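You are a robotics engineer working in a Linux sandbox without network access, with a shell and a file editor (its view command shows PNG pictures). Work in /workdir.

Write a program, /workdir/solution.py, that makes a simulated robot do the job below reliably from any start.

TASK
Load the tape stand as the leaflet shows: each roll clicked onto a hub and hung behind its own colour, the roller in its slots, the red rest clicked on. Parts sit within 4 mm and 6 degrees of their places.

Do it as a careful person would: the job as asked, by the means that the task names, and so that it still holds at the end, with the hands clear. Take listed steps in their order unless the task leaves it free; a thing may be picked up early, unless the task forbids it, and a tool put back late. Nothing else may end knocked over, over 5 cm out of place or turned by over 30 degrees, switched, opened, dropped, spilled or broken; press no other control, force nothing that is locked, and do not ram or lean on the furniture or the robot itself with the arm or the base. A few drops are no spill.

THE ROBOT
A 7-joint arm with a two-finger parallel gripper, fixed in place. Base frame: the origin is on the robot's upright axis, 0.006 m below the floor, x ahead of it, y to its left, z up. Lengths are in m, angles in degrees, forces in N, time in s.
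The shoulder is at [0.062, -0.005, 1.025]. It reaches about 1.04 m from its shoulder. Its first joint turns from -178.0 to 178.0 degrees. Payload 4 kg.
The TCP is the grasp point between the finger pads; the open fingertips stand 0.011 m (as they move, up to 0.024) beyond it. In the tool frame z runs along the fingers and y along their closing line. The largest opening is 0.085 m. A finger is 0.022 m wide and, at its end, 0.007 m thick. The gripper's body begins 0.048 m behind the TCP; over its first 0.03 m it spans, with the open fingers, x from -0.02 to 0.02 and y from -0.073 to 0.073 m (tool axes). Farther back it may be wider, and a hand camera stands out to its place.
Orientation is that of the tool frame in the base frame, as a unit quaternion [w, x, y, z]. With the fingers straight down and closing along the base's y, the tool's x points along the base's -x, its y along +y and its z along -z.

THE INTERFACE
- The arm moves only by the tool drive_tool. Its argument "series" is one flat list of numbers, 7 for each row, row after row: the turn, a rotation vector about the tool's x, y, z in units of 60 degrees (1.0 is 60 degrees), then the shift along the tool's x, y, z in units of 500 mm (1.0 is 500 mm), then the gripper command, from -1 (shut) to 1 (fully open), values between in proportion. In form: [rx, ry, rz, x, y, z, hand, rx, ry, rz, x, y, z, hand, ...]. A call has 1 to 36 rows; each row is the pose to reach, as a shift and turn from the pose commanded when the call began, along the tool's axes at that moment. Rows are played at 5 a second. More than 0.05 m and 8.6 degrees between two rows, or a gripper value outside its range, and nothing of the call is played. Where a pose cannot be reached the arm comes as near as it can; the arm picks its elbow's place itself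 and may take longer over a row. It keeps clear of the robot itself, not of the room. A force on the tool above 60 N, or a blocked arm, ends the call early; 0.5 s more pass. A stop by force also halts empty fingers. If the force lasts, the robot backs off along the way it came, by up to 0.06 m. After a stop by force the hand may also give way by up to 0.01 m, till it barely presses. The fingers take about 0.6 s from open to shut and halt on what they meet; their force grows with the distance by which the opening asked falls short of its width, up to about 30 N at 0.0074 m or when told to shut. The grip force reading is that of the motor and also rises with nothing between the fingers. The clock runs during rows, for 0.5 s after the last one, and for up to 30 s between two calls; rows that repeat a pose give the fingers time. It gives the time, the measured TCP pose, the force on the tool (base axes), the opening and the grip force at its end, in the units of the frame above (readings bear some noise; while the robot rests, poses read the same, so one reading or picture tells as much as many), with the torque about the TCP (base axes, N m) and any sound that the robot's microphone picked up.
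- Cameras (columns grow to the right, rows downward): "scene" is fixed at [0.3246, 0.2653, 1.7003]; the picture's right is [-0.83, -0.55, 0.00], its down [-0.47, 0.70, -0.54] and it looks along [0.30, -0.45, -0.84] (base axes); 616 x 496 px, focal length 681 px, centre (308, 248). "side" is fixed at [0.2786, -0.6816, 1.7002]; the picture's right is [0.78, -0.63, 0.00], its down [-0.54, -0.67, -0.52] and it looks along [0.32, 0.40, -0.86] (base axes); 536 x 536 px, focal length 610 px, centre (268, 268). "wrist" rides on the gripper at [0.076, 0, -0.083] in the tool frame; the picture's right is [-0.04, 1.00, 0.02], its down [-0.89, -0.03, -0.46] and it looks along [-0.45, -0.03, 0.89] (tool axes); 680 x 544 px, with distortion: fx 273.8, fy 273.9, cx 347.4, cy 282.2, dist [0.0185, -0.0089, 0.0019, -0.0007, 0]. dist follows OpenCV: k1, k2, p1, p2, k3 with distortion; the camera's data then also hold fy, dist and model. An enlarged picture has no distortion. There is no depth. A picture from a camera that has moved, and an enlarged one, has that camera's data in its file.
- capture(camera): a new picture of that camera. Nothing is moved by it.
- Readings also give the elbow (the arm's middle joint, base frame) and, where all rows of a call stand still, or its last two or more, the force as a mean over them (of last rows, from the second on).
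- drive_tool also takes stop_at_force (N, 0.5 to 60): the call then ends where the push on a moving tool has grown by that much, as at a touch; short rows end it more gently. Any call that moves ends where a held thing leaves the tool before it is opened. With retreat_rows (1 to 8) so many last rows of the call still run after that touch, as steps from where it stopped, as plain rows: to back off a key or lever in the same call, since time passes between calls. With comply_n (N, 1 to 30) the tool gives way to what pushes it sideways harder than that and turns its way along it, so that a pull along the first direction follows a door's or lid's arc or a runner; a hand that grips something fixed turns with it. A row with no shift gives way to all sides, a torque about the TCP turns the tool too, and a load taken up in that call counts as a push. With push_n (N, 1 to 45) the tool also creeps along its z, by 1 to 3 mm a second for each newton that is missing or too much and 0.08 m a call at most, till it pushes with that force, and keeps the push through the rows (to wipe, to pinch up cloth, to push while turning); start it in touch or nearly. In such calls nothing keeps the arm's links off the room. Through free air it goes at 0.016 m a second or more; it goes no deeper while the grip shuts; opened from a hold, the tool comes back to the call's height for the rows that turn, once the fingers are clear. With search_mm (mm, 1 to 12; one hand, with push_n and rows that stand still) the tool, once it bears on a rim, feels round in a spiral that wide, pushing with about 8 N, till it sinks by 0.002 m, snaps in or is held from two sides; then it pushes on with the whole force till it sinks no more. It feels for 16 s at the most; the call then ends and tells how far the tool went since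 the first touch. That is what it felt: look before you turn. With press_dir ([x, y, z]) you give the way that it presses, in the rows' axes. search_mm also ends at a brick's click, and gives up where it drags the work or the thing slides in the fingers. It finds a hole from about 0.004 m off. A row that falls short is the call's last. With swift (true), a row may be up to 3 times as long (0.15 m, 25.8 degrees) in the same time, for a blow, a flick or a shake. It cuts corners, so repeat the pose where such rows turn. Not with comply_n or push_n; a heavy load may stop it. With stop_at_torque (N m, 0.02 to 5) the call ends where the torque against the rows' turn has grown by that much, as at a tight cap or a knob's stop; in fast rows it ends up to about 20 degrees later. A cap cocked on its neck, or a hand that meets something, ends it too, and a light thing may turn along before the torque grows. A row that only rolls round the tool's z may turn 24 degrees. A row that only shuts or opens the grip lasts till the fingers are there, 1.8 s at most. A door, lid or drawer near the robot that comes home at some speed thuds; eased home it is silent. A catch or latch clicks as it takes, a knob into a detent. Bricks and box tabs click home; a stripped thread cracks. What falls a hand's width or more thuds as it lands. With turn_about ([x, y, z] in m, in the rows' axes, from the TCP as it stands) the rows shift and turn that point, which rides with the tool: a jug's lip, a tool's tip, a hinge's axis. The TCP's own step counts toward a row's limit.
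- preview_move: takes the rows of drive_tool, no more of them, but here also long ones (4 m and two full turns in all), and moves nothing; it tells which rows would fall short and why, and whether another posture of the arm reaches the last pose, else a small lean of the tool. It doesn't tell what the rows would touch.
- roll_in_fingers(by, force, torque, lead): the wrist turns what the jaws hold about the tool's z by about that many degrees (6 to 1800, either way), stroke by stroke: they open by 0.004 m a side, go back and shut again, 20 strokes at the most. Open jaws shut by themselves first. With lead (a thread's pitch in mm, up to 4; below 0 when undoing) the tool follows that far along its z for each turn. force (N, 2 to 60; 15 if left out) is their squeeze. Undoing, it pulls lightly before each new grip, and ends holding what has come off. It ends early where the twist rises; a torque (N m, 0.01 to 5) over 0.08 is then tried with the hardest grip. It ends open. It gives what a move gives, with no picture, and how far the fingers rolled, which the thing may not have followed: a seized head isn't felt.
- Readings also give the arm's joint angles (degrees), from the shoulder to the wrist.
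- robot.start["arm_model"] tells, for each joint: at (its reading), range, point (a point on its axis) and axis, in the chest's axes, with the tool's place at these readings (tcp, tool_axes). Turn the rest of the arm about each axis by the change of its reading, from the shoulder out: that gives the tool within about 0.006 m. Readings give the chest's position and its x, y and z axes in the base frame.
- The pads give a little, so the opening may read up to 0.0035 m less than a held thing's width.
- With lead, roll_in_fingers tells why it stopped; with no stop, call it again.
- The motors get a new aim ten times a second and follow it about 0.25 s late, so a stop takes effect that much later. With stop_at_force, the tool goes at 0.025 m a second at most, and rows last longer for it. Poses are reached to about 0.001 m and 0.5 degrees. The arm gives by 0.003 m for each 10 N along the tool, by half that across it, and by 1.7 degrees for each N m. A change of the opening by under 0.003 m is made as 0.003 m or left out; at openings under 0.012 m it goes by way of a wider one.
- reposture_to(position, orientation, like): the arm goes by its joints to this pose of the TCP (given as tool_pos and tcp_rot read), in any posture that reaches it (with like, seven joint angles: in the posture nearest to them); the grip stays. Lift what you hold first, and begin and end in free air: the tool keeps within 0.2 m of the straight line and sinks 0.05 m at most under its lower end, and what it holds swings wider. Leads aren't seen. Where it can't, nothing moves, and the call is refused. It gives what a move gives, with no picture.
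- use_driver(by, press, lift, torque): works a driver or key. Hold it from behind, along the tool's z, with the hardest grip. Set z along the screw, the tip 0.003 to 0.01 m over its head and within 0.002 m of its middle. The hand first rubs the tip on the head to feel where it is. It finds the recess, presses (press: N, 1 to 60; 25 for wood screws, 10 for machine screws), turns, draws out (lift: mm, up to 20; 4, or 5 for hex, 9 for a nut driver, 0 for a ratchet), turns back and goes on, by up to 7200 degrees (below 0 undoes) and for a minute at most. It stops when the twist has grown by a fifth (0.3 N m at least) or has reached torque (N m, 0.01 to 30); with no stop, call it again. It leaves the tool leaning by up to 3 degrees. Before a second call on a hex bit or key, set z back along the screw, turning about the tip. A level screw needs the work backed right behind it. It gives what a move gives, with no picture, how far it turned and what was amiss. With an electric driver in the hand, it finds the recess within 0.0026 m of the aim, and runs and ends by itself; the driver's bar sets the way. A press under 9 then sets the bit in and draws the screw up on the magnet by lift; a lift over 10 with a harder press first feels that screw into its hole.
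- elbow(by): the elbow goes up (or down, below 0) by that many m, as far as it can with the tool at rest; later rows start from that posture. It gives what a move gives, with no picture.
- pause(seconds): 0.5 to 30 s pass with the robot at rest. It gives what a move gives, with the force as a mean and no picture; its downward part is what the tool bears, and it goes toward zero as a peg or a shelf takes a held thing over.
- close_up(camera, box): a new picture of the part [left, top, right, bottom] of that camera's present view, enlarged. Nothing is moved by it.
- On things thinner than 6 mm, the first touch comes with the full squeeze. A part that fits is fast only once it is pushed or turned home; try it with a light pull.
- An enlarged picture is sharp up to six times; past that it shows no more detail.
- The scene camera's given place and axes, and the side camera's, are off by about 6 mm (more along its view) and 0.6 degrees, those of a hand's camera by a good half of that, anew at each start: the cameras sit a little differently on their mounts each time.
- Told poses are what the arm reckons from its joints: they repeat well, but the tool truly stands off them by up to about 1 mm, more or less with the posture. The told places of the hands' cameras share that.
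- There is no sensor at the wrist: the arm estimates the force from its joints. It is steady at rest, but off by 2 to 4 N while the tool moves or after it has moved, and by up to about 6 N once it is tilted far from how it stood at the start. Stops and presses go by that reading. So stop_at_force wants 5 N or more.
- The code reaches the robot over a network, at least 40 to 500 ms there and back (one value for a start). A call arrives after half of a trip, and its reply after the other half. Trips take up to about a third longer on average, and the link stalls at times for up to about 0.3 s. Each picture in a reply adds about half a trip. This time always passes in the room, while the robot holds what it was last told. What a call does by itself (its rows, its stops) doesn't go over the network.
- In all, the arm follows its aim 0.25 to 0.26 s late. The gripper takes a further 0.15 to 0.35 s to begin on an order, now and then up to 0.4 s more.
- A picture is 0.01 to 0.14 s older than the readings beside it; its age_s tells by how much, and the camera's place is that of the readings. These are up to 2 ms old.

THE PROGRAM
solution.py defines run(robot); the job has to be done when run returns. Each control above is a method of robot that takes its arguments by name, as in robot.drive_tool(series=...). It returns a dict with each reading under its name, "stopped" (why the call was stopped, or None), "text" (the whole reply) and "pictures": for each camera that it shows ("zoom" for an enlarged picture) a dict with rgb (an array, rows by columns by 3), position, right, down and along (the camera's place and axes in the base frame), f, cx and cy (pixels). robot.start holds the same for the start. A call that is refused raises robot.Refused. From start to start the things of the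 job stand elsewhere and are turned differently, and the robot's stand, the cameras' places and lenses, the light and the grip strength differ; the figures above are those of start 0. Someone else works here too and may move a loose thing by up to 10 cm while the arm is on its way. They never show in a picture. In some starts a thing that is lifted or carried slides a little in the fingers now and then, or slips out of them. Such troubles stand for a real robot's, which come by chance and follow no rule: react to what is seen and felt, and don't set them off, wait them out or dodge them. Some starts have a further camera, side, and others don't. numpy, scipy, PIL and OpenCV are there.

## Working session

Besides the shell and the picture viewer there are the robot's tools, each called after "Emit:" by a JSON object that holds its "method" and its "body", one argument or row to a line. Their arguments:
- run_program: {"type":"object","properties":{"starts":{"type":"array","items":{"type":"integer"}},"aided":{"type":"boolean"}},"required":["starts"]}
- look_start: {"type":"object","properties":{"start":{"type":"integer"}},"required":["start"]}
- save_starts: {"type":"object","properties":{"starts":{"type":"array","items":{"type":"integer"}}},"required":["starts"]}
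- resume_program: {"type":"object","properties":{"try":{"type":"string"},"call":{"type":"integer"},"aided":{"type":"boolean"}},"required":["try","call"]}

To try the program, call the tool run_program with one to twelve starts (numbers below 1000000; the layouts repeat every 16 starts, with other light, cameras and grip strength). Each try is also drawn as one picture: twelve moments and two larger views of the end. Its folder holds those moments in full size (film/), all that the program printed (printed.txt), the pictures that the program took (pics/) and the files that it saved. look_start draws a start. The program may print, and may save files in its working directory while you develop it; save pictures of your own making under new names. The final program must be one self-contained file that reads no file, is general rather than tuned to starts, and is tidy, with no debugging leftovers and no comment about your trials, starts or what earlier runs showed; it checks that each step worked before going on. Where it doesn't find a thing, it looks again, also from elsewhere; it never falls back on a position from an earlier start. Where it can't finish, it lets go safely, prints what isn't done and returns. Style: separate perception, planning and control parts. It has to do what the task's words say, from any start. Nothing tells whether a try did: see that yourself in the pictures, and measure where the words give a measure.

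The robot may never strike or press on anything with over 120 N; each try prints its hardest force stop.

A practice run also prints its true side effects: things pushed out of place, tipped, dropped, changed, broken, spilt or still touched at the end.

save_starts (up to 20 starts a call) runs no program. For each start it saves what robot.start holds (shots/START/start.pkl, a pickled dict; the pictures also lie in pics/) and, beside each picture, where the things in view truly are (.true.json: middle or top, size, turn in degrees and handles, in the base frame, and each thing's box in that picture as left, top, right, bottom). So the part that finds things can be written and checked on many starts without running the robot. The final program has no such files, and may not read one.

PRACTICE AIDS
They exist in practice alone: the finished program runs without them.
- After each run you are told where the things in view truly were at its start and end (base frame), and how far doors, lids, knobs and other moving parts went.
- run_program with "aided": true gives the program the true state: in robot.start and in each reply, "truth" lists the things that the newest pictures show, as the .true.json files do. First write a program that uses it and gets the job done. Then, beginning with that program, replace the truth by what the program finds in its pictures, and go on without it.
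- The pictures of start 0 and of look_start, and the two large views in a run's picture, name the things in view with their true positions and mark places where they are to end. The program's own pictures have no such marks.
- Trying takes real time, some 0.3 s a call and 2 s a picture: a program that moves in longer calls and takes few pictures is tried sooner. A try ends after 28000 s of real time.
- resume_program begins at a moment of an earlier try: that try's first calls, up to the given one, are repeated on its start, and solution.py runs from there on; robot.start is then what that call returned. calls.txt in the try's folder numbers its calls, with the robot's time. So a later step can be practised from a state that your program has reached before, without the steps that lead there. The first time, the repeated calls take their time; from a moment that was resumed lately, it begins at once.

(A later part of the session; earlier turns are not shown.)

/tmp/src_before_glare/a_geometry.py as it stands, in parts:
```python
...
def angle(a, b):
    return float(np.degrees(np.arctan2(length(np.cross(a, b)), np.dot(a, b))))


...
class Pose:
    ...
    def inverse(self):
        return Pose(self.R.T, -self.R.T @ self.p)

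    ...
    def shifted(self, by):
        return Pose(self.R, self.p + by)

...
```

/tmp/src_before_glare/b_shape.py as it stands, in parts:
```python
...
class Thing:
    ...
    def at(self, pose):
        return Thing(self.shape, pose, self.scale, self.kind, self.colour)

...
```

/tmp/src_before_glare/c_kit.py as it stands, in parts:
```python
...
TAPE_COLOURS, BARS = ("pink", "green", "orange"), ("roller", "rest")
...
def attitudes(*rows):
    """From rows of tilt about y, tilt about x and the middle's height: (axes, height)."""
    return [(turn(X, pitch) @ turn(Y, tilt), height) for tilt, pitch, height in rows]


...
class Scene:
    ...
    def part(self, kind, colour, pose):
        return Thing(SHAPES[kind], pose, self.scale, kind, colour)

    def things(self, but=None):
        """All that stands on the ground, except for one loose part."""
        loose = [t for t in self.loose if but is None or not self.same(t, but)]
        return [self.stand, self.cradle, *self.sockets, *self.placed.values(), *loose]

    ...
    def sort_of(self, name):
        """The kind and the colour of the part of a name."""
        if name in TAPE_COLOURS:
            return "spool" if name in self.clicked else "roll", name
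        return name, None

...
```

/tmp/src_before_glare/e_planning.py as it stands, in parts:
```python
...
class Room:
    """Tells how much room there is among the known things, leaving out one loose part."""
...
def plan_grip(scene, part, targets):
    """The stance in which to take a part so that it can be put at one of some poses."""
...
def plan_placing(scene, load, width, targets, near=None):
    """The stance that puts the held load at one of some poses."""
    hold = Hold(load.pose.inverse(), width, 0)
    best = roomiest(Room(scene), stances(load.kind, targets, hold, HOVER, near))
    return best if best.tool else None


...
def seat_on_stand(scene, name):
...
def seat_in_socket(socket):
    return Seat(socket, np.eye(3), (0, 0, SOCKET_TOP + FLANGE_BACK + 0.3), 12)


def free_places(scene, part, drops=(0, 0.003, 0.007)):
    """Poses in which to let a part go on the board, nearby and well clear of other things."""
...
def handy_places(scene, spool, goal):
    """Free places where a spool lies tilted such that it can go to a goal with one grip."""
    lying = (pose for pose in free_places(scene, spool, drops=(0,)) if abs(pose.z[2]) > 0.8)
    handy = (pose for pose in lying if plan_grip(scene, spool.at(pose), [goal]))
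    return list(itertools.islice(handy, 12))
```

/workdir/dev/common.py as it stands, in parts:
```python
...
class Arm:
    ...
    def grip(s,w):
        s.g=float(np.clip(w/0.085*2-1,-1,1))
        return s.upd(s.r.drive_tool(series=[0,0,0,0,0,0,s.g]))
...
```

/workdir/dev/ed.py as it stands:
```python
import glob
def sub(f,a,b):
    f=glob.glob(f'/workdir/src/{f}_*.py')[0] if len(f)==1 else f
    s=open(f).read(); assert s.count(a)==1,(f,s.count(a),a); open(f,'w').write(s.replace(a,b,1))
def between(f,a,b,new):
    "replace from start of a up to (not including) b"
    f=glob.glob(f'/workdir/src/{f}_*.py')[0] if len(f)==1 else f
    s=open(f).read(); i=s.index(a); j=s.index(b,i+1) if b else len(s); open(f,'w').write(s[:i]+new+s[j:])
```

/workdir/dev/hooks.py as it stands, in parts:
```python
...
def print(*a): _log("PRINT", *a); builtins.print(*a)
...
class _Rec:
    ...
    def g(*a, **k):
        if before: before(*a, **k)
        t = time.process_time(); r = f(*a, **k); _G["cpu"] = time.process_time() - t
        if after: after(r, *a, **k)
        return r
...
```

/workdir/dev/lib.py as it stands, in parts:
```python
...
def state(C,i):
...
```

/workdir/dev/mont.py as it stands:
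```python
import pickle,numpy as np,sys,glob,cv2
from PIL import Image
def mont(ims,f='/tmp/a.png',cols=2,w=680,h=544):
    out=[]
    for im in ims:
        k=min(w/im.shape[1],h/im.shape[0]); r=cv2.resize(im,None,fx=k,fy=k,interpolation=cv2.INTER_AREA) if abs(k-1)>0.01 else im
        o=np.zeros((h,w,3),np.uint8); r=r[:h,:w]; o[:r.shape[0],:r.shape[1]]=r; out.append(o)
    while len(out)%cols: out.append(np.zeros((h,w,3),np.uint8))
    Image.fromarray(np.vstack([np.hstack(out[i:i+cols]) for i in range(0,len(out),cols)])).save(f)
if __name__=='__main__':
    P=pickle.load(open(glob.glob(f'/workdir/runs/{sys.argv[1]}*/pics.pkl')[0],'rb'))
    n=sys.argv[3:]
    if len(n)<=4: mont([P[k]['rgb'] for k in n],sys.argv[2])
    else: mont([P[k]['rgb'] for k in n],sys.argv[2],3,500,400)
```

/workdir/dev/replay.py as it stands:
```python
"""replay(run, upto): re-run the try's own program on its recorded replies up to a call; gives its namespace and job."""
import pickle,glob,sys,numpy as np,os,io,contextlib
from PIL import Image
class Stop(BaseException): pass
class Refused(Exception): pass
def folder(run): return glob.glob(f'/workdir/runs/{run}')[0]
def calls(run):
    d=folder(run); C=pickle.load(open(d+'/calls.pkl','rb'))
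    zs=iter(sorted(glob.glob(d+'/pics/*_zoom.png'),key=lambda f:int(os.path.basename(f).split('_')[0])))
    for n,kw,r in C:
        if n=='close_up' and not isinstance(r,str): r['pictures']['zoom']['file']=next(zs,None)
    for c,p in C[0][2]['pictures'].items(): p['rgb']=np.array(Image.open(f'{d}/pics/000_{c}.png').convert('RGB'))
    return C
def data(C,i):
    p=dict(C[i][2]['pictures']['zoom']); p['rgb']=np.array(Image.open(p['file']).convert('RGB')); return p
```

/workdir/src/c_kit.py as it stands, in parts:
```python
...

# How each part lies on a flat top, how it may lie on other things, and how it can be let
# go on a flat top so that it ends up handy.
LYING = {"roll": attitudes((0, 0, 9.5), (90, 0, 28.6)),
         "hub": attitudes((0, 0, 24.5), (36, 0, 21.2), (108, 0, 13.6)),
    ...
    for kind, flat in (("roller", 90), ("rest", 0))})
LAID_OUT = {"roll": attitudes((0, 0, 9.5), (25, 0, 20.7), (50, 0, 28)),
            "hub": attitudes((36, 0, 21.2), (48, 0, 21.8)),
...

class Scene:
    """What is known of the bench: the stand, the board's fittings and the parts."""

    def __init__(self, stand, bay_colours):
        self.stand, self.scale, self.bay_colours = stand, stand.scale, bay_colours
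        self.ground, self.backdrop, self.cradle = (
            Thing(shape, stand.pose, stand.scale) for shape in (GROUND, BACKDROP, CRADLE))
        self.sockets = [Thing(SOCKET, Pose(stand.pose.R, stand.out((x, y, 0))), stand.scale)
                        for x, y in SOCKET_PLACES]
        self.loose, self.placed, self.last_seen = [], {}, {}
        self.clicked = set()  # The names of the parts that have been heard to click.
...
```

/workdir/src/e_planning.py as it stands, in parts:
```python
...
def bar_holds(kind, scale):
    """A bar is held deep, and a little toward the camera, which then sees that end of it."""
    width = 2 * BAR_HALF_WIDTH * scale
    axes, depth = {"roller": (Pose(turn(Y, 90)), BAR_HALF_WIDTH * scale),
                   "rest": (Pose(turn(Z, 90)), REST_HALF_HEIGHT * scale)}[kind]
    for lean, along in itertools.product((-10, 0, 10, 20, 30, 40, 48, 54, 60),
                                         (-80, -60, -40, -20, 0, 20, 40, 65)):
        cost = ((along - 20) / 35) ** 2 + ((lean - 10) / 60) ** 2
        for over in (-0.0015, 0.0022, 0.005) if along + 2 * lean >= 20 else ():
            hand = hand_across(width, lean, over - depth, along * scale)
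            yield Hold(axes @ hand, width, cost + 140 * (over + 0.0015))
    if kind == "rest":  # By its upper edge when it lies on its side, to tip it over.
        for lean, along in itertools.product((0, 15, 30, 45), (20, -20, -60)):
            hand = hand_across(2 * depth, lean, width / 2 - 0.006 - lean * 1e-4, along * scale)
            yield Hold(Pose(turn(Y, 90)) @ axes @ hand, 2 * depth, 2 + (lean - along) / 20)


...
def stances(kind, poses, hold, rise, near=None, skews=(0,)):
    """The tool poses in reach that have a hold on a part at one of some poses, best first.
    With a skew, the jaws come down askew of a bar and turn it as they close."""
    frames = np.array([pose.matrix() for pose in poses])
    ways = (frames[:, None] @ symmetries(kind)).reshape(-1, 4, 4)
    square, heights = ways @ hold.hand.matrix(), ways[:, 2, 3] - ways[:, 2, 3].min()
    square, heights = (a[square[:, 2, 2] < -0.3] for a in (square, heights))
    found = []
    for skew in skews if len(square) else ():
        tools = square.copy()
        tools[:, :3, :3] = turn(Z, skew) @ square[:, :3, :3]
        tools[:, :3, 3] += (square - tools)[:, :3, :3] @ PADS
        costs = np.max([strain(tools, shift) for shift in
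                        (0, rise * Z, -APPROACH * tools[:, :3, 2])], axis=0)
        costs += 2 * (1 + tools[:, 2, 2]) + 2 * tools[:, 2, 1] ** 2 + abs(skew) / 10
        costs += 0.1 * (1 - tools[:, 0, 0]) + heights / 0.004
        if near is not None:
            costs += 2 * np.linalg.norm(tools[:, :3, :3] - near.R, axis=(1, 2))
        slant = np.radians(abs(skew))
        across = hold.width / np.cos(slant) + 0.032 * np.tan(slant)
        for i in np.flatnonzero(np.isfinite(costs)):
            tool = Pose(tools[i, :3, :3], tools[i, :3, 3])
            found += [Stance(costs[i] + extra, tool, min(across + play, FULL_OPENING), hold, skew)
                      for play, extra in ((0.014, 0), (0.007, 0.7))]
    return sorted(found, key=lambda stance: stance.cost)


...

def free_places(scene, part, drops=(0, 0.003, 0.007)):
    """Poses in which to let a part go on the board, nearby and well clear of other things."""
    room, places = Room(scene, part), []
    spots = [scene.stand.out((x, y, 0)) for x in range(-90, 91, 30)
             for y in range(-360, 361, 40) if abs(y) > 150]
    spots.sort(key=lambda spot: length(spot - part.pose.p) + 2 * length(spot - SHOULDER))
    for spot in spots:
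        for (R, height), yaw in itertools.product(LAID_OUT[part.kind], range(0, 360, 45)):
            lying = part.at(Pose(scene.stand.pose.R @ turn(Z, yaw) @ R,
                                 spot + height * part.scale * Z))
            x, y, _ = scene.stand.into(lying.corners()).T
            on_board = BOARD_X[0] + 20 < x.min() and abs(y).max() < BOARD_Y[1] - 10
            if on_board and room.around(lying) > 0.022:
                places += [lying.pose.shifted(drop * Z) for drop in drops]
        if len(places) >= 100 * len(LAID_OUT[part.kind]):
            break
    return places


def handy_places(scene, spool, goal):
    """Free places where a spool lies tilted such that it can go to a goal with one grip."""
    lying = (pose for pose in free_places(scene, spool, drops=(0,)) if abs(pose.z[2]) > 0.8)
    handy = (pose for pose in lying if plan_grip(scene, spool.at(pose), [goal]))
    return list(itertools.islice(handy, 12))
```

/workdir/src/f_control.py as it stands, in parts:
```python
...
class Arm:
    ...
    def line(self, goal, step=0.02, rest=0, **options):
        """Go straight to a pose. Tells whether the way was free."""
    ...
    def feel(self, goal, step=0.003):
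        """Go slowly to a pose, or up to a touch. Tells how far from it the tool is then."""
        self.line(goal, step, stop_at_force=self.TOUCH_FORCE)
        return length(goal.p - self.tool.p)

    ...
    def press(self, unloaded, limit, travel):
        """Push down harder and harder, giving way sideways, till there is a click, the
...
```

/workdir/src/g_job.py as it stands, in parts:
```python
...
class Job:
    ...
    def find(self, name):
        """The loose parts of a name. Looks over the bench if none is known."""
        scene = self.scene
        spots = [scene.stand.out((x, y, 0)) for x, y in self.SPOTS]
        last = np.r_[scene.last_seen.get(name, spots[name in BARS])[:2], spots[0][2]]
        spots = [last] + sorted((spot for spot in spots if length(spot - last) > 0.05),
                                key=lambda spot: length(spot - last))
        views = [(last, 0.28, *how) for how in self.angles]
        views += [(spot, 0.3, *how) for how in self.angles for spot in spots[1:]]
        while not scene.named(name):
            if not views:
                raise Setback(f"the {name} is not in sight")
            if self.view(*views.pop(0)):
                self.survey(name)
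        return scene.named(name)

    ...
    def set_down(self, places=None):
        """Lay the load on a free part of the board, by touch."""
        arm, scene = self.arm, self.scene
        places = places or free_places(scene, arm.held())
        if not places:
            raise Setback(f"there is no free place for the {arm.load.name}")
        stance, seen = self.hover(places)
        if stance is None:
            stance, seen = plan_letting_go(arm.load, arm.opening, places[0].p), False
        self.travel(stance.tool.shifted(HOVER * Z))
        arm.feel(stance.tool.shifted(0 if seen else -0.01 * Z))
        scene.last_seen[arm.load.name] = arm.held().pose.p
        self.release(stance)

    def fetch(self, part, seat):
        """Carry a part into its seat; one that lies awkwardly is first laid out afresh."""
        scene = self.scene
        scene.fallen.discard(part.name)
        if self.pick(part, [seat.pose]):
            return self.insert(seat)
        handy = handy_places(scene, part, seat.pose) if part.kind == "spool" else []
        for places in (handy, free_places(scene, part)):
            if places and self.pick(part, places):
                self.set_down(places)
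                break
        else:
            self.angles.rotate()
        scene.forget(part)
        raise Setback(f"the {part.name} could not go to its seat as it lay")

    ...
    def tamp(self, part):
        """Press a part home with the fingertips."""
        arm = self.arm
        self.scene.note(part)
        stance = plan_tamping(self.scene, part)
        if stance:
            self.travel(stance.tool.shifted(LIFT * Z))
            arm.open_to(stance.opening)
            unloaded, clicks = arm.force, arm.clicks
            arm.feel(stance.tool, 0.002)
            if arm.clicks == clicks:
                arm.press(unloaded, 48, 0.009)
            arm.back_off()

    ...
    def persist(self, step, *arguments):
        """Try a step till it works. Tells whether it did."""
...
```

```bash
cd /workdir && sed -n 331,600p src/d_perception.py; cat dev/lib.py dev/sum.sh; ls
```

```text
        paint(fixed, picture.outlines(stand, fittings + [label]))
        for thing in scene.placed.values():
            paint(fixed, picture.outlines(thing))
        return (usable > 0) & (cv2.dilate(fixed, disc(1)) == 0)

    def masks(self, look):
        """Pixel masks for a colour, from strict to lenient."""
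        r, g, b = cv2.split(self.rgb)
        if look == "white":
            ground = cv2.morphologyEx(b, cv2.MORPH_OPEN, disc(30 * self.zoom))
            return [b > k * ground for k in (1.9, 1.55, 1.3, 1.17)]
        if look == "black":
            return [mask & (r < 1.6 * g) for mask in self.dark]
        if look == "green":
            return [(g > 1.06 * r) & (g > 1.22 * b)]
        hue, saturation, _ = cv2.split(cv2.cvtColor(self.rgb, cv2.COLOR_RGB2HSV))
        hue = np.where(hue > 240, hue - 360, hue)
        return [(hue > lowest) & (hue < highest) & (saturation > palest) & (r > redness * g)
                for lowest, highest, palest, redness in self.TINTS[look]]

    @cached_property
    def dark(self):
        """Masks of what is darker than its surroundings."""
        r = self.rgb[..., 0]
        ground = cv2.morphologyEx(r, cv2.MORPH_CLOSE, disc(22 * self.zoom))
        return [r < k * ground for k in (0.5, 0.65, 0.8)]

    def lay(self, part, pixel, height):
        """The part with its middle on a pixel's ray, at a height over what is under it."""
        point = self.picture.on_level(pixel, self.scene.stand.pose.p[2] + height * part.scale)
        point = self.picture.on_level(pixel, self.scene.floor_at(point) + height * part.scale)
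        return part.at(Pose(part.pose.R, point))

    def match(self, part, height, mask, box):
        """Slide a part's silhouette over a blob; gives the best overlap and the part there."""
        picture = self.picture
        x, y, w, h = box
        part = self.lay(part, (x + w / 2, y + h / 2), height)
        solids = {"spool": SHAPES["roll"].solids, "roller": part.shape.solids[:1],
                  "hub": part.shape.solids[:4]}.get(part.kind)
        outlines = picture.outlines(part, solids)
        rim = max(2, round(6 * self.zoom))
        corners = np.vstack(outlines)[:, 0]
        origin = np.floor(corners.min(0)) - rim
        tw, th = (np.ceil(corners.max(0)) + rim + 1 - origin).astype(int)
        if max(tw, th) > 600:
            return 0.0, part
        body = paint(np.zeros((th, tw), np.float32), outlines, origin=origin)
        around = cv2.dilate(body, disc(rim)) - body
        slack = abs(np.array([w - tw, h - th]) + 2 * rim) // 2 + rim
        crop = np.float32([[1, 0, slack[0] - origin[0]], [0, 1, slack[1] - origin[1]]])
        size = (int(tw + 2 * slack[0]), int(th + 2 * slack[1]))
        blob, usable = (cv2.warpAffine(m.view(np.uint8), crop, size).astype(np.float32)
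                        for m in (mask, self.usable))
        inside, outside, shown = (cv2.matchTemplate(image, template, cv2.TM_CCORR) for
                                  image, template in ((blob, body), (blob, around), (usable, body)))
        overlap = inside / (0.7 * shown + 0.3 * body.sum() + outside)
        _, best, _, place = cv2.minMaxLoc(overlap)
        return best, self.lay(part, picture.project(part.pose.p) + place - slack, height)

    def explain(self, part, contour, ways):
        """For a blob and some attitudes: the overlaps and poses of the best matches."""
        picture, box = self.picture, cv2.boundingRect(contour)
        blob = cv2.drawContours(np.zeros(self.usable.shape, np.uint8), [contour], 0, 1, -1) > 0
        yaws = np.arange(0, 180, 20)
        if part.kind in BARS:
            flat = picture.on_level(contour[:, 0], self.scene.stand.pose.p[2])
            lengthwise = np.linalg.svd(flat - flat.mean(0), full_matrices=False)[2][0]
            yaws = heading(lengthwise) - 90 + np.array([0, 2, -2, 5, -5, 9, -9])
        matches = []
        for R, height in ways:
            upright = part.kind not in BARS and R[2, 2] > 0.999
            for half in [(0,)] if upright else [yaws, yaws + 180]:
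                matches.append(max((self.match(part.at(Pose(turn(Z, yaw) @ R)), height,
                                               blob & self.usable, box) for yaw in half),
                                   key=lambda match: match[0]))
        return matches

    def round_cores(self, roll):
        """Flat rolls fitted round dark spots: a core shows even where glare hides a colour."""
        for mask in self.dark:
            spots = cv2.erode((mask & self.usable).view(np.uint8), disc(8 * self.zoom))
            for pixel in cv2.connectedComponentsWithStats(spots)[3][1:]:
                middle = self.lay(roll, pixel, 2 * ROLL_HALF).out(-ROLL_HALF * Z)
                seen, support = fit(roll.at(Pose(p=middle)), self.picture, RESTING)
                yield [(support, seen)]

    def find(self, kind, colour, propped):
        """Sightings of a sort of part, best first; each is a list of its likely poses."""
        part = self.scene.part(kind, colour, Pose())
        look = colour or {"hub": "white", "roller": "black", "rest": "red"}[kind]
        area = {"hub": 1100, "roller": 3300, "rest": 3900}.get(kind, 2600) * self.zoom ** 2
        sightings = list(self.round_cores(part)) if kind == "roll" else []
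        for mask in self.masks(look):
            mask = cv2.morphologyEx((mask & self.usable).astype(np.uint8), cv2.MORPH_OPEN, disc(1))
            joined = cv2.morphologyEx(mask, cv2.MORPH_CLOSE, disc(2))
            for contour in cv2.findContours(joined, cv2.RETR_EXTERNAL, cv2.CHAIN_APPROX_NONE)[0]:
                if 0.2 * area < cv2.contourArea(contour) < 4 * area:
                    matches = [(overlap + 0.05, match) for overlap, match
                               in self.explain(part, contour, LYING[kind])]
                    matches += self.explain(part, contour, PROPPED[kind] if propped else [])
                    sightings.append(sorted(matches, key=lambda match: -match[0])[:12])
        return self.ranked([matches for matches in sightings if matches[0][0] > 0.4])

    def ranked(self, sightings):
        """One sighting for each place, in the order of how well their silhouettes and edges
        fit. Rolls of another colour are left out."""
        scored, kept = [], []
        for matches in sightings:
            overlap, best = matches[0]
            others = self.scene.things(best)
            seen, support = fit(best, self.picture, RESTING, others)
            if best.colour and tape_colour(seen, self.picture, others) != best.colour:
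                continue
            if overlap > 0.62 or support > CONVINCING:
                scored.append((overlap + support, [match for _, match in matches]))
        for _, poses in sorted(scored, key=lambda entry: -entry[0]):
            if all(length(poses[0].pose.p - other[0].pose.p) > 0.022 for other in kept):
                kept.append([twin for part in poses for twin in lookalikes(part)])
        return kept


def lookalikes(part):
    """A part's pose and the others of nearly the same silhouette."""
    twins = {"spool": [turn(X, 180)], "rest": [turn(Y, 90)]}.get(part.kind, [])
    return [part] + [part.at(part.pose @ Pose(R)) for R in twins]


def swivelled(part, pivot, angles=(0, 5, -5, 10, -10, 16, -16)):
    """A bar's pose, and those that it has if it is turned a little about the upright."""
    return [part.at(part.pose.turned(turn(Z, degrees), pivot))
            for degrees in angles[:None if part.kind in BARS else 1]]


def slid_poses(part, tool):
    """A held part's pose as expected, then as it might be after sliding in the fingers."""
    pads = tool.out(PADS)
    yield from swivelled(part, pads, (0, 5, -5))
    slides = itertools.product((0, 7, 14, 21, -6), (0, 9, -9),
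                               (0, 6, -6, 14, -14, 25, -25, 40, -40))
    for down, aside, degrees in sorted(slides, key=lambda s: abs(s[0]) + 2 * abs(s[1]) + abs(s[2])):
        pose = part.pose.turned(turn(tool.y, degrees), pads)
        yield part.at(pose.shifted(MM * (aside * unit(np.cross(tool.y, Z)) - down * Z)))


def find_load(expected, tool, picture, others):
    """A held part as the picture shows it, if it does. It counts as having slid only
    where that fits clearly better."""
    kept = best_fit([expected], picture, (UPRIGHT,), others)
    guesses = list(slid_poses(expected, tool))
    guesses = guesses[:1 if kept.support > 0.75 else 30 if kept.support > CONVINCING else None]
    margin = 0.15 if expected.kind == "roller" else 0.02
    slid = best_fit(guesses, picture, (CLOSE,), others, max(0.75, kept.support + margin))
    if slid.support > max(CONVINCING, kept.support + margin):
        return slid.thing
    return kept.thing if kept.support > CONFIRMING else None


def axis_of(part):
    return part.pose.y if part.kind == "rest" else part.pose.z


def is_near(part, other, distance, degrees):
    askew = angle(axis_of(part), axis_of(other))
    if part.kind not in ("hub", "spool"):
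        askew = min(askew, 180 - askew)
    return length(part.pose.p - other.pose.p) < distance and askew < degrees


def motion(before, after):
    """The motion from one sighting of a part to the next, without spin about its axis."""
    R = swing(axis_of(before), axis_of(after))
    return Pose(R, after.pose.p - R @ before.pose.p)


def tape_colour(roll, picture, others):
    """The colour of a roll's tape, unless glare bleaches all that shows of it."""
    spokes, eye = Shape.spokes(48), roll.into(picture.camera.p)
    wall = ROLL_RADIUS * spokes[(spokes * unit(eye - ROLL_RADIUS * spokes)).sum(1) > 0.2]
    face = 24 * spokes + np.sign(eye[2]) * ROLL_HALF * Z
    points = np.vstack([wall, face]) if abs(unit(eye)[2]) > 0.3 else wall
    r, g, b = picture.sample(picture.rgb, roll.out(points), others).T
    tints = (2 * r - g - b) / 2 + 1j * (g - b) * np.sqrt(3) / 2
    hues = np.angle(tints[abs(tints) > 0.06], deg=True)
    if len(hues) < 8:
        return None
    hue = np.median((hues + 120) % 360 - 120)
    return "pink" if hue < 10 else "orange" if hue < 75 else "green"


def holes_agree(rest, picture, others):
    """Whether the picture shows holes in those faces of the rest that have them, only."""
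    for face, end in itertools.product((X, -X, Z, -Z), (Y, -Y)):
        points = rest.out(face * (BAR_HALF_WIDTH, 0, REST_HALF_HEIGHT)
                          + np.outer(PIN_Y + np.arange(-11, 3), end))
        colours = picture.sample(picture.lab, points, others)
        facing = angle(rest.pose.R @ face, picture.camera.p - points[0]) < 60
        if facing and len(colours) == len(points):
            contrast = np.linalg.norm(colours[2:] - colours[:-2], axis=1).max()
            if (contrast > 9) != bool(face[2]):
                return False
    return True


def stubs_shine(roller, picture, others):
    """Whether the picture shows bright steel at the roller's ends, as no shadow would."""
    side = unit(np.cross(roller.into(picture.camera.p), Z))

    def colours(lengths):
        points = [z * Z + a * side for z in lengths for a in np.arange(-3, 3.1, 0.5)]
        return picture.sample(picture.lab, roller.out(points), others)

    body, *stubs = map(colours, (range(-80, 81, 8), (93, 96, 99), (-93, -96, -99)))
    shines = [(stub[:, 0] - 1.5 * np.hypot(stub[:, 1], stub[:, 2])).max()
              for stub in stubs if len(stub) > 30]
    return len(shines) > 0 and len(body) > 0 and np.mean(shines) > np.median(body[:, 0]) + 10


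def identify(guesses, picture, scene):
    """The part whose edges an enlarged picture shows near one of some guesses, if any."""
    others = scene.things(guesses[0])
    props = np.vstack([thing.cloud() for thing in others])

    def settled(part):
        """A part that nearly rests on something, moved along the line of sight till it does."""
        part, sight = levelled(part), unit(part.pose.p - picture.camera.p)
        gap = min(scene.gap_under(part), max(0, part.distance(props).min()))
        near = gap < (0.011 if part.kind in BARS else 0.004)
        return part.at(part.pose.shifted(near * gap * sight / abs(sight[2])))

    def doubt(part):
        if part.kind == "rest" and not holes_agree(part, picture, others):
            return 1
        if part.colour and tape_colour(part, picture, others) not in (part.colour, None):
            return 1
        if scene.gap_under(part) < -0.005:
            return 1
        dull = part.kind == "roller" and not stubs_shine(part, picture, others)
        return 0.2 * dull + 0.2 * (not is_borne(settled(part), scene.ground, props))

    part, support = best_fit(guesses, picture, (RESTING, ROUGH), others, 0.8, doubt)
    if support < CONVINCING:
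        return None
    if part.kind == "spool":
        part = best_fit(lookalikes(part), picture, (ROUGH,), others, 1).thing
    return settled(part)


def is_borne(part, ground, props):
    """Whether a part touches the ground, or points of other things, all round its middle."""
    cloud = part.cloud()
    contacts = np.vstack([cloud[ground.distance(cloud) < 0.003],
                          props[part.distance(props) < 0.004]])
    reaches = ((contacts - part.pose.p) @ Shape.spokes(24).T).max(0, initial=-1)
    return reaches.min() > -0.008


def levelled(part):
    """A part that is nearly level or upright, made exactly so."""
    pose = part.pose
    if part.kind == "roller":
        ways = [(pose.z, level(pose.z))]
    else:
        ways = [(axis, side * Z) for axis in (pose.z, pose.x)[:1 + (part.kind == "rest")]
                for side in (1, -1)]
    for axis, true in ways:
        if angle(axis, true) < (2 if part.kind == "roller" else 4):
            return part.at(pose.turned(swing(axis, true)))
    return part
import glob,pickle,time,sys
for f in sorted(glob.glob('/workdir/src/[a-z]_*.py')): exec(compile(open(f).read(),f,'exec'))
from mont import mont
np.set_printoptions(precision=4,suppress=True,linewidth=170)
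def overlay(pic,things,others=()):
    im=(pic.rgb*255).astype(np.uint8).copy()
    for t in things:
        for a in visible_edges(t,pic,others)[1]: cv2.circle(im,tuple((a*16).astype(int)),12,(0,255,255),-1,cv2.LINE_AA,4)
    return im
def tool_of(r): q=r['tcp_rot']; return Pose(Rotation.from_quat([*q[1:],q[0]]).as_matrix(),r['tool_pos'])

from replay import calls,data
def P4(M): return Pose(M[:3,:3],M[:3,3])
class St: pass
def state(C,i):
    "picture, scene, load as the program had them at call i"
    s=C[i][2]['state']; o=St(); o.pic=Picture(data(C,i),P4(s['br']),P4(s['cor']),s['opening']); o.tool=P4(s['tool']); o.opening=s['opening']; o.who=s['who']; o.truth=C[i][2].get('truth'); o.br=P4(s['br']); o.scene=o.load=o.held=None
    if s['scene']:
        d=s['scene']; sc=o.scene=Scene(Thing(STAND,P4(d['stand']),d['scale']),list(TAPE_COLOURS)); mk=lambda t: sc.part(t[0],t[1],P4(t[2]))
        sc.loose=[mk(t) for t in d['loose']]; sc.placed={mk(t).name:mk(t) for t in d['placed']}; sc.clicked=d['mounted']
        o.guesses=[mk(t) for t in s.get('guesses',[])]; o.found=s.get('found') and mk(s['found'])
        if s['load']: o.load=mk(s['load']); o.held=o.load.at(o.tool@o.load.pose)
    return o
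#!/bin/bash
# sum.sh RUNPREFIX : setbacks with the line before
for d in /workdir/runs/$1*; do echo "== $(basename $d) $(tail -1 $d/log.txt)"; grep -B${2:-1} -E "Trying|Traceback|Not done" $d/log.txt | grep -v '^--' | head -${3:-10} | cut -c1-170; done
dev
pics
runs
shots
solution.py
src
start0
```

```bash
cd /workdir && ls runs | tail -8; d=$(ls -d runs/023*7* | head -5); echo $d; for x in runs/023*; do echo $x $(grep -c . $x/log.txt); done; cat dev/replay.py | head -40
```

```text
022_start143
022_start3032
023_start10
023_start14
023_start16
023_start2
023_start5
023_start7
runs/023_start7
runs/023_start10 189
runs/023_start14 208
runs/023_start16 183
runs/023_start2 183
runs/023_start5 189
runs/023_start7 316
"""replay(run, upto): re-run the try's own program on its recorded replies up to a call; gives its namespace and job."""
import pickle,glob,sys,numpy as np,os,io,contextlib
from PIL import Image
class Stop(BaseException): pass
class Refused(Exception): pass
def folder(run): return glob.glob(f'/workdir/runs/{run}')[0]
def calls(run):
    d=folder(run); C=pickle.load(open(d+'/calls.pkl','rb'))
    zs=iter(sorted(glob.glob(d+'/pics/*_zoom.png'),key=lambda f:int(os.path.basename(f).split('_')[0])))
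    for n,kw,r in C:
        if n=='close_up' and not isinstance(r,str): r['pictures']['zoom']['file']=next(zs,None)
    for c,p in C[0][2]['pictures'].items(): p['rgb']=np.array(Image.open(f'{d}/pics/000_{c}.png').convert('RGB'))
    return C
def data(C,i):
    p=dict(C[i][2]['pictures']['zoom']); p['rgb']=np.array(Image.open(p['file']).convert('RGB')); return p
```

```bash
cd /workdir && grep -n "STEP rest" runs/023_start7/log.txt | head -3; awk '/STEP rest/{f=1} f' runs/023_start7/log.txt | head -60 | cut -c1-200
```

```text
153:[333 603s] === STEP rest
161:[355 649s] === STEP rest
170:[371 679s] === STEP rest
[333 603s] === STEP rest
[333 603s] plan_grip cost 0.3 tilt 20 camhd -77 hold [ 0.  14.3 20.6] open 32 skew 0 q [-29.  71.  -0.  34.  17.  63. -54.] cpu 1.0
[341 621s] identify OK 7 sup 0.94 rest/ [  76.2 -277.7    7.9] tilt 90.0 hd 107.0 up 0.0 ERR [0.8 1.4 0.6] Ttilt 0 cpu 0.2
[346 629s] feel [-0.  -0.5 -0.1] 0.28deg F [2.3 0.7 0.9]
[347 630s] closed 17.9 F [2.3 0.8 0.9]
[348 632s] plan_placing cost 1.6 tilt 20 camhd 86 hold [ 0.  14.3 20.6] open 25 skew 0 q [-24.  49.  -0.  76. -21.  64. 121.] cpu 0.0
[353 646s] STAGED RELEASE 0.99 rest/ [-47.1  -4.9  91.4] tilt 90.4 hd 87.9 up 0.9 ERR [-103.8  281.9   84.1] Ttilt 0
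[355 649s] PRINT Trying again: the rest slipped out of the fingers.
[355 649s] === STEP rest
[361 660s] identify no 1 sup 0.36 rest/ [-49.    7.   46.8] tilt 90.0 hd 90.0 up 0.0 ERR [24.1  6.9 18.5] Ttilt 90 cpu 0.5
[361 660s] surveyed [] cpu 0.5
[366 670s] identify no 1 sup -0.98 rest/ [  74.1 -269.4    7.9] tilt 90.0 hd 108.2 up 0.0 ERR [ 128.2 -277.2  -20.4] Ttilt 90 cpu 0.2
[367 670s] identify OK 1 sup 0.55 rest/ [-54.9  -8.5  44.7] tilt 91.0 hd 89.8 up 10.4 ERR [17.2 -8.1 16.4] Ttilt 90 cpu 0.7
[367 670s] surveyed ['rest'] cpu 0.9
[367 670s] plan_grip cost 0.2 tilt 10 camhd 86 hold [ 0.  19.9 18.2] open 32 skew 0 q [-15.  38.  -0.  98.  -2.  34. 102.] cpu 1.3
[371 679s] identify no 7 sup -0.52 rest/ [-57.6 -18.9  48. ] tilt 95.7 hd 88.1 up 8.9 ERR [ 13.8 -18.4  19.7] Ttilt 90 cpu 2.1
[371 679s] PRINT Trying again: the rest is not where it was.
[371 679s] === STEP rest
[377 691s] identify no 1 sup 0.24 rest/ [-50.1  -1.6  45.6] tilt 90.0 hd 89.9 up 0.0 ERR [22.5 -1.6 17.3] Ttilt 90 cpu 0.5
[377 691s] surveyed [] cpu 0.5
[382 701s] identify no 1 sup -0.96 rest/ [  73.6 -274.     7.9] tilt 90.0 hd 106.7 up 0.0 ERR [ 127.4 -281.8  -20.4] Ttilt 90 cpu 0.2
[383 701s] identify no 1 sup 0.41 rest/ [-55.9  -8.7  44.7] tilt 90.0 hd 88.8 up 0.3 ERR [16.3 -8.3 16.5] Ttilt 90 cpu 0.5
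[383 701s] surveyed [] cpu 0.7
[390 721s] identify no 1 sup -0.54 rest/ [-55.5  -3.4  44.6] tilt 89.9 hd 88.8 up 0.2 ERR [17.  -3.  16.3] Ttilt 90 cpu 0.6
[390 721s] surveyed [] cpu 0.7
[395 733s] identify no 1 sup -1.00 rest/ [  78.5 -277.     7.9] tilt 90.0 hd 106.0 up 0.0 ERR [ 132.1 -285.1  -20.3] Ttilt 90 cpu 0.2
[396 733s] identify no 1 sup 0.30 rest/ [-43.9  -5.1  43.7] tilt 90.1 hd 90.0 up 0.1 ERR [28.4 -5.5 15.5] Ttilt 90 cpu 0.4
[396 733s] surveyed [] cpu 2.0
[400 740s] identify no 1 sup -0.68 rest/ [-42.2  -9.   46.1] tilt 90.0 hd 89.9 up 0.0 ERR [29.9 -9.5 17.9] Ttilt 90 cpu 0.4
[400 740s] surveyed [] cpu 0.4
[404 746s] identify OK 24 sup 0.72 rest/ [-73.2   3.9  28.7] tilt 90.0 hd 89.0 up 90.0 ERR [-0.2  5.5  0.5] Ttilt 90 cpu 9.8
[404 746s] surveyed ['rest'] cpu 11.2
[404 746s] plan_grip None
[404 746s] plan_grip cost 0.1 tilt 0 camhd 85 hold [26.9 19.9  0. ] open 30 skew 0 q [-13.  42.  -0.  89.  -0.  49.  98.] cpu 0.1
[409 767s] identify OK 7 sup 0.76 rest/ [-73.3  -1.4  28.7] tilt 90.0 hd 88.8 up 90.0 ERR [-0.6  0.2  0.5] Ttilt 90 cpu 1.7
[409 767s] plan_grip cost 0.1 tilt 0 camhd 85 hold [26.9 19.9  0. ] open 30 skew 0 q [-14.  42.  -0.  89.  -0.  49.  99.] cpu 0.1
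[411 771s] identify OK 7 sup 0.81 rest/ [-73.1  -1.8  28.7] tilt 90.0 hd 88.7 up 90.0 ERR [-0.4 -0.2  0.5] Ttilt 90 cpu 0.5
[416 779s] feel [-0.  -0.6  0.3] 0.20deg F [ 1.3  0.5 -0.2]
[417 781s] closed 16.0 F [1.2 0.5 0.4]
[418 783s] plan_placing cost 4.4 tilt 51 camhd -4 hold [26.9 19.9  0. ] open 23 skew 0 q [-15.  69.  -0.  57.  61.  61. -24.] cpu 0.0
[423 793s] load sup 0.90 slid [ 0.7  0.3 -1.1] 0.9deg rest/ [  30.6 -278.5   60.6] tilt 89.3 hd 0.3 up 145.0 ERR [-0.8 -0.3  0.4] Ttilt 141 w 16.0 cpu 0.9
[425 800s] feel [ 0.2  0.  -0.3] 0.42deg F [2.1 1.1 1.2]
[427 803s] feel [ 0.2  1.  -0.2] 0.00deg F [1.6 1.5 1.4]
[428 805s] PRINT Trying again: the rest could not go to its seat as it lay.
[428 805s] === STEP rest
[434 813s] identify OK 24 sup 0.94 rest/ [  29.3 -289.2    9. ] tilt 90.0 hd 178.7 up 90.0 ERR [-0.8  0.1  0.7] Ttilt 90 cpu 0.4
[434 813s] surveyed ['rest'] cpu 2.5
[434 813s] plan_grip None
[434 813s] plan_grip cost 0.1 tilt 15 camhd -5 hold [27.5 15.6  0. ] open 30 skew 0 q [-40.  65.  -0.  45. -10.  59.  39.] cpu 0.1
[438 822s] identify OK 7 sup 0.93 rest/ [  28.4 -288.9    9. ] tilt 90.0 hd 178.7 up 90.0 ERR [-1.7  0.4  0.7] Ttilt 90 cpu 0.2
[443 830s] feel [ 0.6 -1.  -0.6] 0.43deg F [ 0.8  0.3 -0.1]
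[444 832s] closed 16.0 F [0.3 0.3 0.6]
[445 834s] plan_placing cost 4.4 tilt 53 camhd 8 hold [27.5 15.6  0. ] open 23 skew 0 q [-18.  61.  -0.  80.  86.  42. -49.] cpu 0.0
[450 843s] load sup 0.89 slid [ 1.1 -0.3 -0.6] 0.1deg rest/ [  30.8 -277.9   59.5] tilt 89.7 hd 0.3 up 141.2 ERR [-0.6  0.2  0.3] Ttilt 141 w 16.0 cpu 0.3
[452 849s] feel [ 0.8 -0.1 -0.3] 0.25deg F [1.7 1.4 1.4]
[454 852s] feel [-0.3 -0.1  0. ] 0.00deg F [2.6 2.1 1.8]
[455 854s] PRINT Trying again: the rest could not go to its seat as it lay.
[455 854s] === STEP rest
[462 864s] identify OK 24 sup 0.95 rest/ [  30.9 -289.9    9. ] tilt 90.0 hd -179.3 up 90.0 ERR [-0.3  0.3  0.7] Ttilt 90 cpu 0.4
[462 864s] surveyed ['rest'] cpu 2.6
```

```bash
cd /workdir && grep -n -i "hub\|Trying\|STAGED" runs/023_start14/log.txt | head -50 | cut -c1-190
```

```text
9:[39 61s] identify OK 5 sup 0.78 hub/ [-46.8 368.3  27.3] tilt 0.0 hd 3.5 ERR [ 1.8 -1.3  2.2] Ttilt 0 cpu 2.0
10:[40 61s] identify OK 5 sup 0.74 hub/ [-46.8 282.   26.9] tilt 0.0 hd 171.8 ERR [ 0.7 -0.4  1.7] Ttilt 0 cpu 2.0
11:[41 61s] identify OK 5 sup 0.78 hub/ [-46.9 195.6  26.9] tilt 0.0 hd 163.2 ERR [0.7 0.4 1.8] Ttilt 0 cpu 2.4
13:[42 61s] surveyed ['pink', 'green', 'orange', 'hub', 'hub', 'hub'] cpu 16.0
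19:[54 96s] STAGED RELEASE 0.98 roll/pink [-73.  368.9  89.9] tilt 0.2 hd 137.1 ERR [-135.4  110.1   80.8] Ttilt 0
20:[56 99s] PRINT Trying again: the pink slipped out of the fingers.
24:[61 102s] surveyed ['green', 'orange', 'hub', 'hub', 'hub', 'pink'] cpu 5.1
31:[79 140s] PRINT Trying again: the seat is not where it was.
37:[98 177s] identify OK 5 sup 0.81 hub/ [-45.2 276.5  27.5] tilt 0.0 hd 151.7 ERR [ 1.9 -5.9  2.3] Ttilt 0 cpu 0.2
40:[100 177s] surveyed ['green', 'orange', 'hub', 'pink', 'hub', 'roller', 'rest'] cpu 12.2
42:[104 195s] identify OK 1 sup 0.85 hub/ [-46.9 282.1  26.3] tilt 0.0 hd -6.9 ERR [ 0.6 -0.3  1.1] Ttilt 0 cpu 0.2
44:[106 196s] identify OK 1 sup 0.85 hub/ [-47.1 281.8  26.2] tilt 0.0 hd 7.3 ERR [ 0.4 -0.6  1. ] Ttilt 0 cpu 0.2
48:[115 208s] STAGED RELEASE 0.77 hub/ [-67.8 350.5  83.4] tilt 0.3 hd 66.0 ERR [-21.4 -17.6  58.3] Ttilt 0
49:[117 211s] PRINT Trying again: the hub slipped out of the fingers.
68:[161 282s] STAGED RELEASE 0.96 spool/pink [ 32.2  78.2 123.4] tilt 87.8 hd -89.1 ERR [  71.6 -122.1   98.2] Ttilt 0
69:[163 284s] PRINT Trying again: the pink slipped out of the fingers.
72:[168 290s] identify OK 5 sup 0.76 hub/ [-45.4 365.9  27.9] tilt 0.0 hd 3.1 ERR [ 3.  -3.8  2.7] Ttilt 0 cpu 1.8
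73:[169 290s] identify no 5 sup 0.37 hub/ [-224.7   64.7   15. ] tilt 4.7 hd 58.8 ERR [6.3 0.1 4.9] Ttilt 30 cpu 0.8
74:[169 290s] surveyed ['green', 'orange', 'roller', 'rest', 'pink', 'hub'] cpu 10.3
104:[239 406s] STAGED RELEASE 0.48 spool/green [-34.4 200.3 145.4] tilt 50.6 hd -64.4 ERR [   1.5 -169.8  120.2] Ttilt 0
106:[241 409s] PRINT Trying again: the green slipped out of the fingers.
109:[247 416s] identify OK 5 sup 0.78 hub/ [-141.3  351.6    2.5] tilt 107.7 hd -87.6 ERR [ 1.3 -0.4  1.4] Ttilt 107 cpu 1.9
110:[247 416s] surveyed ['orange', 'roller', 'rest', 'green', 'hub'] cpu 7.5
125:[280 478s] identify OK 1 sup 0.80 hub/ [-142.4  351.5    2.4] tilt 107.4 hd -87.5 ERR [ 0.2 -0.5  1.2] Ttilt 107 cpu 0.5
129:[293 506s] load sup 0.85 slid [ 0.1 -0.3 -0.2] 0.2deg hub/ [ 30.4 284.7  68. ] tilt 47.8 hd 89.8 ERR [-0.  -2.   0.8] Ttilt 48 w 36.4 cpu 0.4
131:[297 514s] PRINT Trying again: the hub could not go to its seat as it lay.
133:[304 525s] identify no 12 sup 0.06 hub/ [121.5 163.6  21.6] tilt 36.0 hd 137.5 ERR [-45.5  37.9  13.4] Ttilt 37 cpu 2.7
134:[305 525s] identify no 12 sup 0.32 hub/ [ 46.6 377.8  19.7] tilt 0.1 hd 87.5 ERR [-105.4  256.8   11.5] Ttilt 37 cpu 2.8
135:[306 525s] identify no 12 sup 0.21 hub/ [ 55.9 118.3  41.3] tilt 36.0 hd 119.9 ERR [ 15.9  51.2 -15.9] Ttilt 90 cpu 3.0
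136:[307 525s] identify no 12 sup 0.34 hub/ [-130.4 -110.    12.4] tilt 61.2 hd -179.9 ERR [-180.7  -98.7  -44.8] Ttilt 90 cpu 2.7
137:[308 525s] identify no 1 sup 0.09 hub/ [-136.6  357.6    1.3] tilt 111.5 hd -102.0 ERR [-159.6  303.2  -55.8] Ttilt 90 cpu 0.2
138:[309 525s] identify no 1 sup 0.00 hub/ [ -0.2 326.3  21.6] tilt 36.0 hd 44.9 ERR [-155.7  208.5   13.4] Ttilt 37 cpu 0.2
140:[314 554s] identify OK 12 sup 0.59 hub/ [166.9 127.8  13.4] tilt 36.5 hd -10.6 ERR [-2.6 -1.   5.2] Ttilt 37 cpu 4.6
141:[314 554s] surveyed ['orange', 'roller', 'rest', 'hub'] cpu 12.6
144:[314 554s] PRINT Trying again: the hub could not go to its seat as it lay.
146:[321 581s] identify OK 12 sup 0.65 hub/ [169.1 129.3  12.3] tilt 36.5 hd -10.8 ERR [-0.3  0.4  4.1] Ttilt 37 cpu 5.8
147:[321 581s] surveyed ['orange', 'roller', 'rest', 'hub'] cpu 13.1
150:[321 581s] PRINT Trying again: the hub could not go to its seat as it lay.
152:[328 609s] identify OK 12 sup 0.65 hub/ [168.8 125.9  13. ] tilt 36.7 hd -11.1 ERR [-0.9 -3.   4.8] Ttilt 37 cpu 5.7
153:[328 609s] surveyed ['orange', 'roller', 'rest', 'hub'] cpu 13.8
156:[328 609s] PRINT Trying again: the hub could not go to its seat as it lay.
158:[333 630s] identify OK 12 sup 0.86 hub/ [170.  127.4  11.5] tilt 36.6 hd -10.9 ERR [ 0.4 -1.6  3.3] Ttilt 37 cpu 0.2
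159:[333 630s] surveyed ['orange', 'roller', 'rest', 'hub'] cpu 10.6
162:[333 630s] PRINT Trying again: the hub could not go to its seat as it lay.
164:[338 649s] identify OK 12 sup 0.65 hub/ [169.3 129.1  12.2] tilt 36.5 hd -10.8 ERR [-0.1  0.2  4.1] Ttilt 37 cpu 5.4
165:[338 649s] surveyed ['orange', 'roller', 'rest', 'hub'] cpu 13.1
168:[338 649s] PRINT Trying again: the hub could not go to its seat as it lay.
170:[345 676s] identify OK 12 sup 0.66 hub/ [168.9 125.8  12.7] tilt 36.7 hd -11.0 ERR [-0.9 -3.1  4.6] Ttilt 37 cpu 5.1
171:[345 676s] surveyed ['orange', 'roller', 'rest', 'hub'] cpu 13.5
174:[345 676s] PRINT Trying again: the hub could not go to its seat as it lay.
```

```bash
cd /workdir && sed -n 122,133p runs/023_start14/log.txt | cut -c1-200; sed -n 290,304p runs/023_start14/calls.txt | cut -c1-160; export OMP_NUM_THREADS=1; cd dev; python - <<'E'
from lib import *
C=calls('023_start14')
for i in range(292,304):
    n,kw,r=C[i]
    print(i,n,r.get('t'),r.get('tool_pos'),r.get('grip_width'),[l for l in r['text'].split('\n') if 'heard' in l])
E
```

```text
[274 467s] === STEP orange
[274 467s] plan_grip None
[274 467s] plan_grip cost 1.0 tilt 15 camhd -95 hold [-15.4   0.  -15.3] open 51 skew 0 q [  24.   39.    0.  113.   16.   15. -135.] cpu 0.1
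[280 478s] identify OK 1 sup 0.80 hub/ [-142.4  351.5    2.4] tilt 107.4 hd -87.5 ERR [ 0.2 -0.5  1.2] Ttilt 107 cpu 0.5
[284 484s] feel [-0.3 -0.4 -0.1] 0.14deg F [-0.7  1.1  3.4]
[285 486s] closed 36.4 F [0.3 0.8 2.1]
[286 488s] plan_placing cost 1.2 tilt 57 camhd 86 hold [-15.4   0.  -15.3] open 50 skew 0 q [-18.  72.  -0.  59. -56.  78. 132.] cpu 0.0
[293 506s] load sup 0.85 slid [ 0.1 -0.3 -0.2] 0.2deg hub/ [ 30.4 284.7  68. ] tilt 47.8 hd 89.8 ERR [-0.  -2.   0.8] Ttilt 48 w 36.4 cpu 0.4
[295 511s] feel [-0.5  0.6  0.9] 0.12deg F [ 1.2 -0.2  5. ]
[297 514s] PRINT Trying again: the hub could not go to its seat as it lay.
[297 514s] === STEP orange
[304 525s] identify no 12 sup 0.06 hub/ [121.5 163.6  21.6] tilt 36.0 hd 137.5 ERR [-45.5  37.9  13.4] Ttilt 37 cpu 2.7
290 500.8 s reposture_to
291 504.7 s reposture_to
292 505.8 s drive_tool
293 505.9 s close_up
294 507.4 s drive_tool
295 511.0 s drive_tool
296 512.1 s drive_tool
297 513.9 s drive_tool
298 514.9 s drive_tool
299 518.9 s reposture_to
300 522.8 s reposture_to
301 524.0 s drive_tool
302 525.1 s drive_tool
303 525.2 s close_up
304 533.2 s close_up
292 drive_tool 505.8 [0.6849, 0.0665, 0.8257] 0.0364 []
293 close_up None None None []
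294 drive_tool 507.4 [0.6848, 0.0664, 0.8247] 0.0364 []
295 drive_tool 511.0 [0.6846, 0.0673, 0.7809] 0.0364 []
296 drive_tool 512.1 [0.6848, 0.0672, 0.7798] 0.0507 []
297 drive_tool 513.9 [0.6821, 0.021, 0.81] 0.0507 []
298 drive_tool 514.9 [0.6819, 0.021, 0.8349] 0.0507 []
299 reposture_to 518.9 [0.6321, 0.0629, 0.8592] 0.0507 []
300 reposture_to 522.8 [0.6194, 0.0779, 0.9423] 0.0507 []
301 drive_tool 524.0 [0.6193, 0.0782, 0.9427] 0.0507 []
302 drive_tool 525.1 [0.6193, 0.0782, 0.9428] 0.0848 []
303 close_up None None None []
```

```bash
cd /workdir && cp -r src /tmp/src_022 && cd dev && python - <<'E'
from ed import *
between('c','# How each part lies on a flat top','LYING = {','''# How each part lies on a flat top, and how it may lie on other things.
''')
between('c','LAID_OUT = {','\n\nclass Scene','''
# How a part is best laid out on a flat top so that it ends up handy, and how else it may be.
LAID_OUT = {"roll": attitudes((0, 0, 9.5)),
            "hub": attitudes((36, 0, 21.2)),
            "spool": attitudes((30, 0, 22.5), (150, 0, 22.5)),
            "roller": attitudes((0, 90, 9)),
            "rest": attitudes((0, 0, 7.9), (40, 0, 11.8))}
LET_GO = {"roll": attitudes((25, 0, 20.7), (50, 0, 28)),
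          "hub": attitudes((48, 0, 21.8)),
          "spool": attitudes((55, 0, 29), (125, 0, 29)),
          "roller": attitudes((0, 100, 26)),
          "rest": attitudes((0, 10, 26.5))}
''')
sub('e','((0.014, 0), (0.007, 0.7))]','((0.014, 0), (0.007, 0.7), (0.004, 2.5))]')
sub('e','width / 2 - 0.006 - lean * 1e-4','width / 2 - 0.005 - lean * 1e-4')
between('e','def free_places(','    spots = [scene','''def free_places(scene, part, handy=False):
    """Poses in which to let a part go on the board, nearby and well clear of other things."""
    room, places = Room(scene, part), []
    ways = LAID_OUT[part.kind] + ([] if handy else LET_GO[part.kind])
    drops = (0,) if handy else (0, 0.003, 0.007)
''')
sub('e','itertools.product(LAID_OUT[part.kind], range(0, 360, 45))','itertools.product(ways, range(0, 360, 45))')
sub('e','100 * len(LAID_OUT[part.kind])','100 * len(ways)')
between('e','def handy_places(',None,'''def handy_places(scene, part, goal):
    """Free places in which a part ends up such that it can go to a goal with one grip."""
    places = free_places(scene, part, handy=True)
    if part.kind not in ("hub", "spool"):
        return places
    return list(itertools.islice((pose for pose in places
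                                  if plan_grip(scene, part.at(pose), [goal])), 12))
''')
sub('g','''        handy = handy_places(scene, part, seat.pose) if part.kind == "spool" else []
        for places in (handy, free_places(scene, part)):''','''        for places in (handy_places(scene, part, seat.pose), free_places(scene, part)):''')
sub('g','arm.feel(stance.tool.shifted(0 if seen else -0.01 * Z))','arm.feel(stance.tool.shifted(-(0.001 if seen else 0.01) * Z))')
sub('g','arm.press(unloaded, 48, 0.009)','arm.press(unloaded, 50, 0.009)')
E
cat > only_rest.py <<'E'

def _only(self):
    self.arm.line(self.arm.tool.shifted(0.1 * Z))
    self.persist(self.measure_stand); sc = self.scene
    sc.clicked |= set(TAPE_COLOURS)
    for n in (*TAPE_COLOURS, "roller"): sc.placed[n] = sc.part(*sc.sort_of(n), seat_on_stand(sc, n).pose)
    self.ATTEMPTS = 4
    print(self.persist(self.fit_part, "rest"))
Job.do = _only
E
export OMP_NUM_THREADS=1; python - <<'E'
from lib import *
def show(s): return s and (round(s.cost,1),round(angle(s.tool.z,-Z)),round(s.opening*1e3),(s.hold.hand.p*1e3).round(1))
for run,idx in (('023_start7',[411,438]),('023_start14',[280,338])):
    C=calls(run)
    for i in idx:
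        o=state(C,i); p=o.found; sc=o.scene; t=time.time()
        goal=seat_on_stand(sc,'rest').pose if p.kind=='rest' else seat_in_socket(sc.sockets[2]).pose
        pl=handy_places(sc,p,goal); g=plan_grip(sc,p,pl)
        print(run,i,p.kind,len(pl),show(g), g and show(plan_placing(sc,p.at(g.hold.hand.inverse()),g.hold.width,pl)), round(time.time()-t,1))
E
```

```text
023_start7 411 rest 68 (np.float64(0.1), 0, 30, array([27.9, 19.9,  0. ])) (np.float64(5.4), 50, 20, array([27.9, 19.9,  0. ])) 0.3
023_start7 438 rest 68 (np.float64(1.5), 0, 30, array([27.9, 19.9,  0. ])) (np.float64(5.4), 50, 20, array([27.9, 19.9,  0. ])) 0.3
023_start14 280 hub 12 None None 1.2
023_start14 338 hub 12 None None 1.5
```

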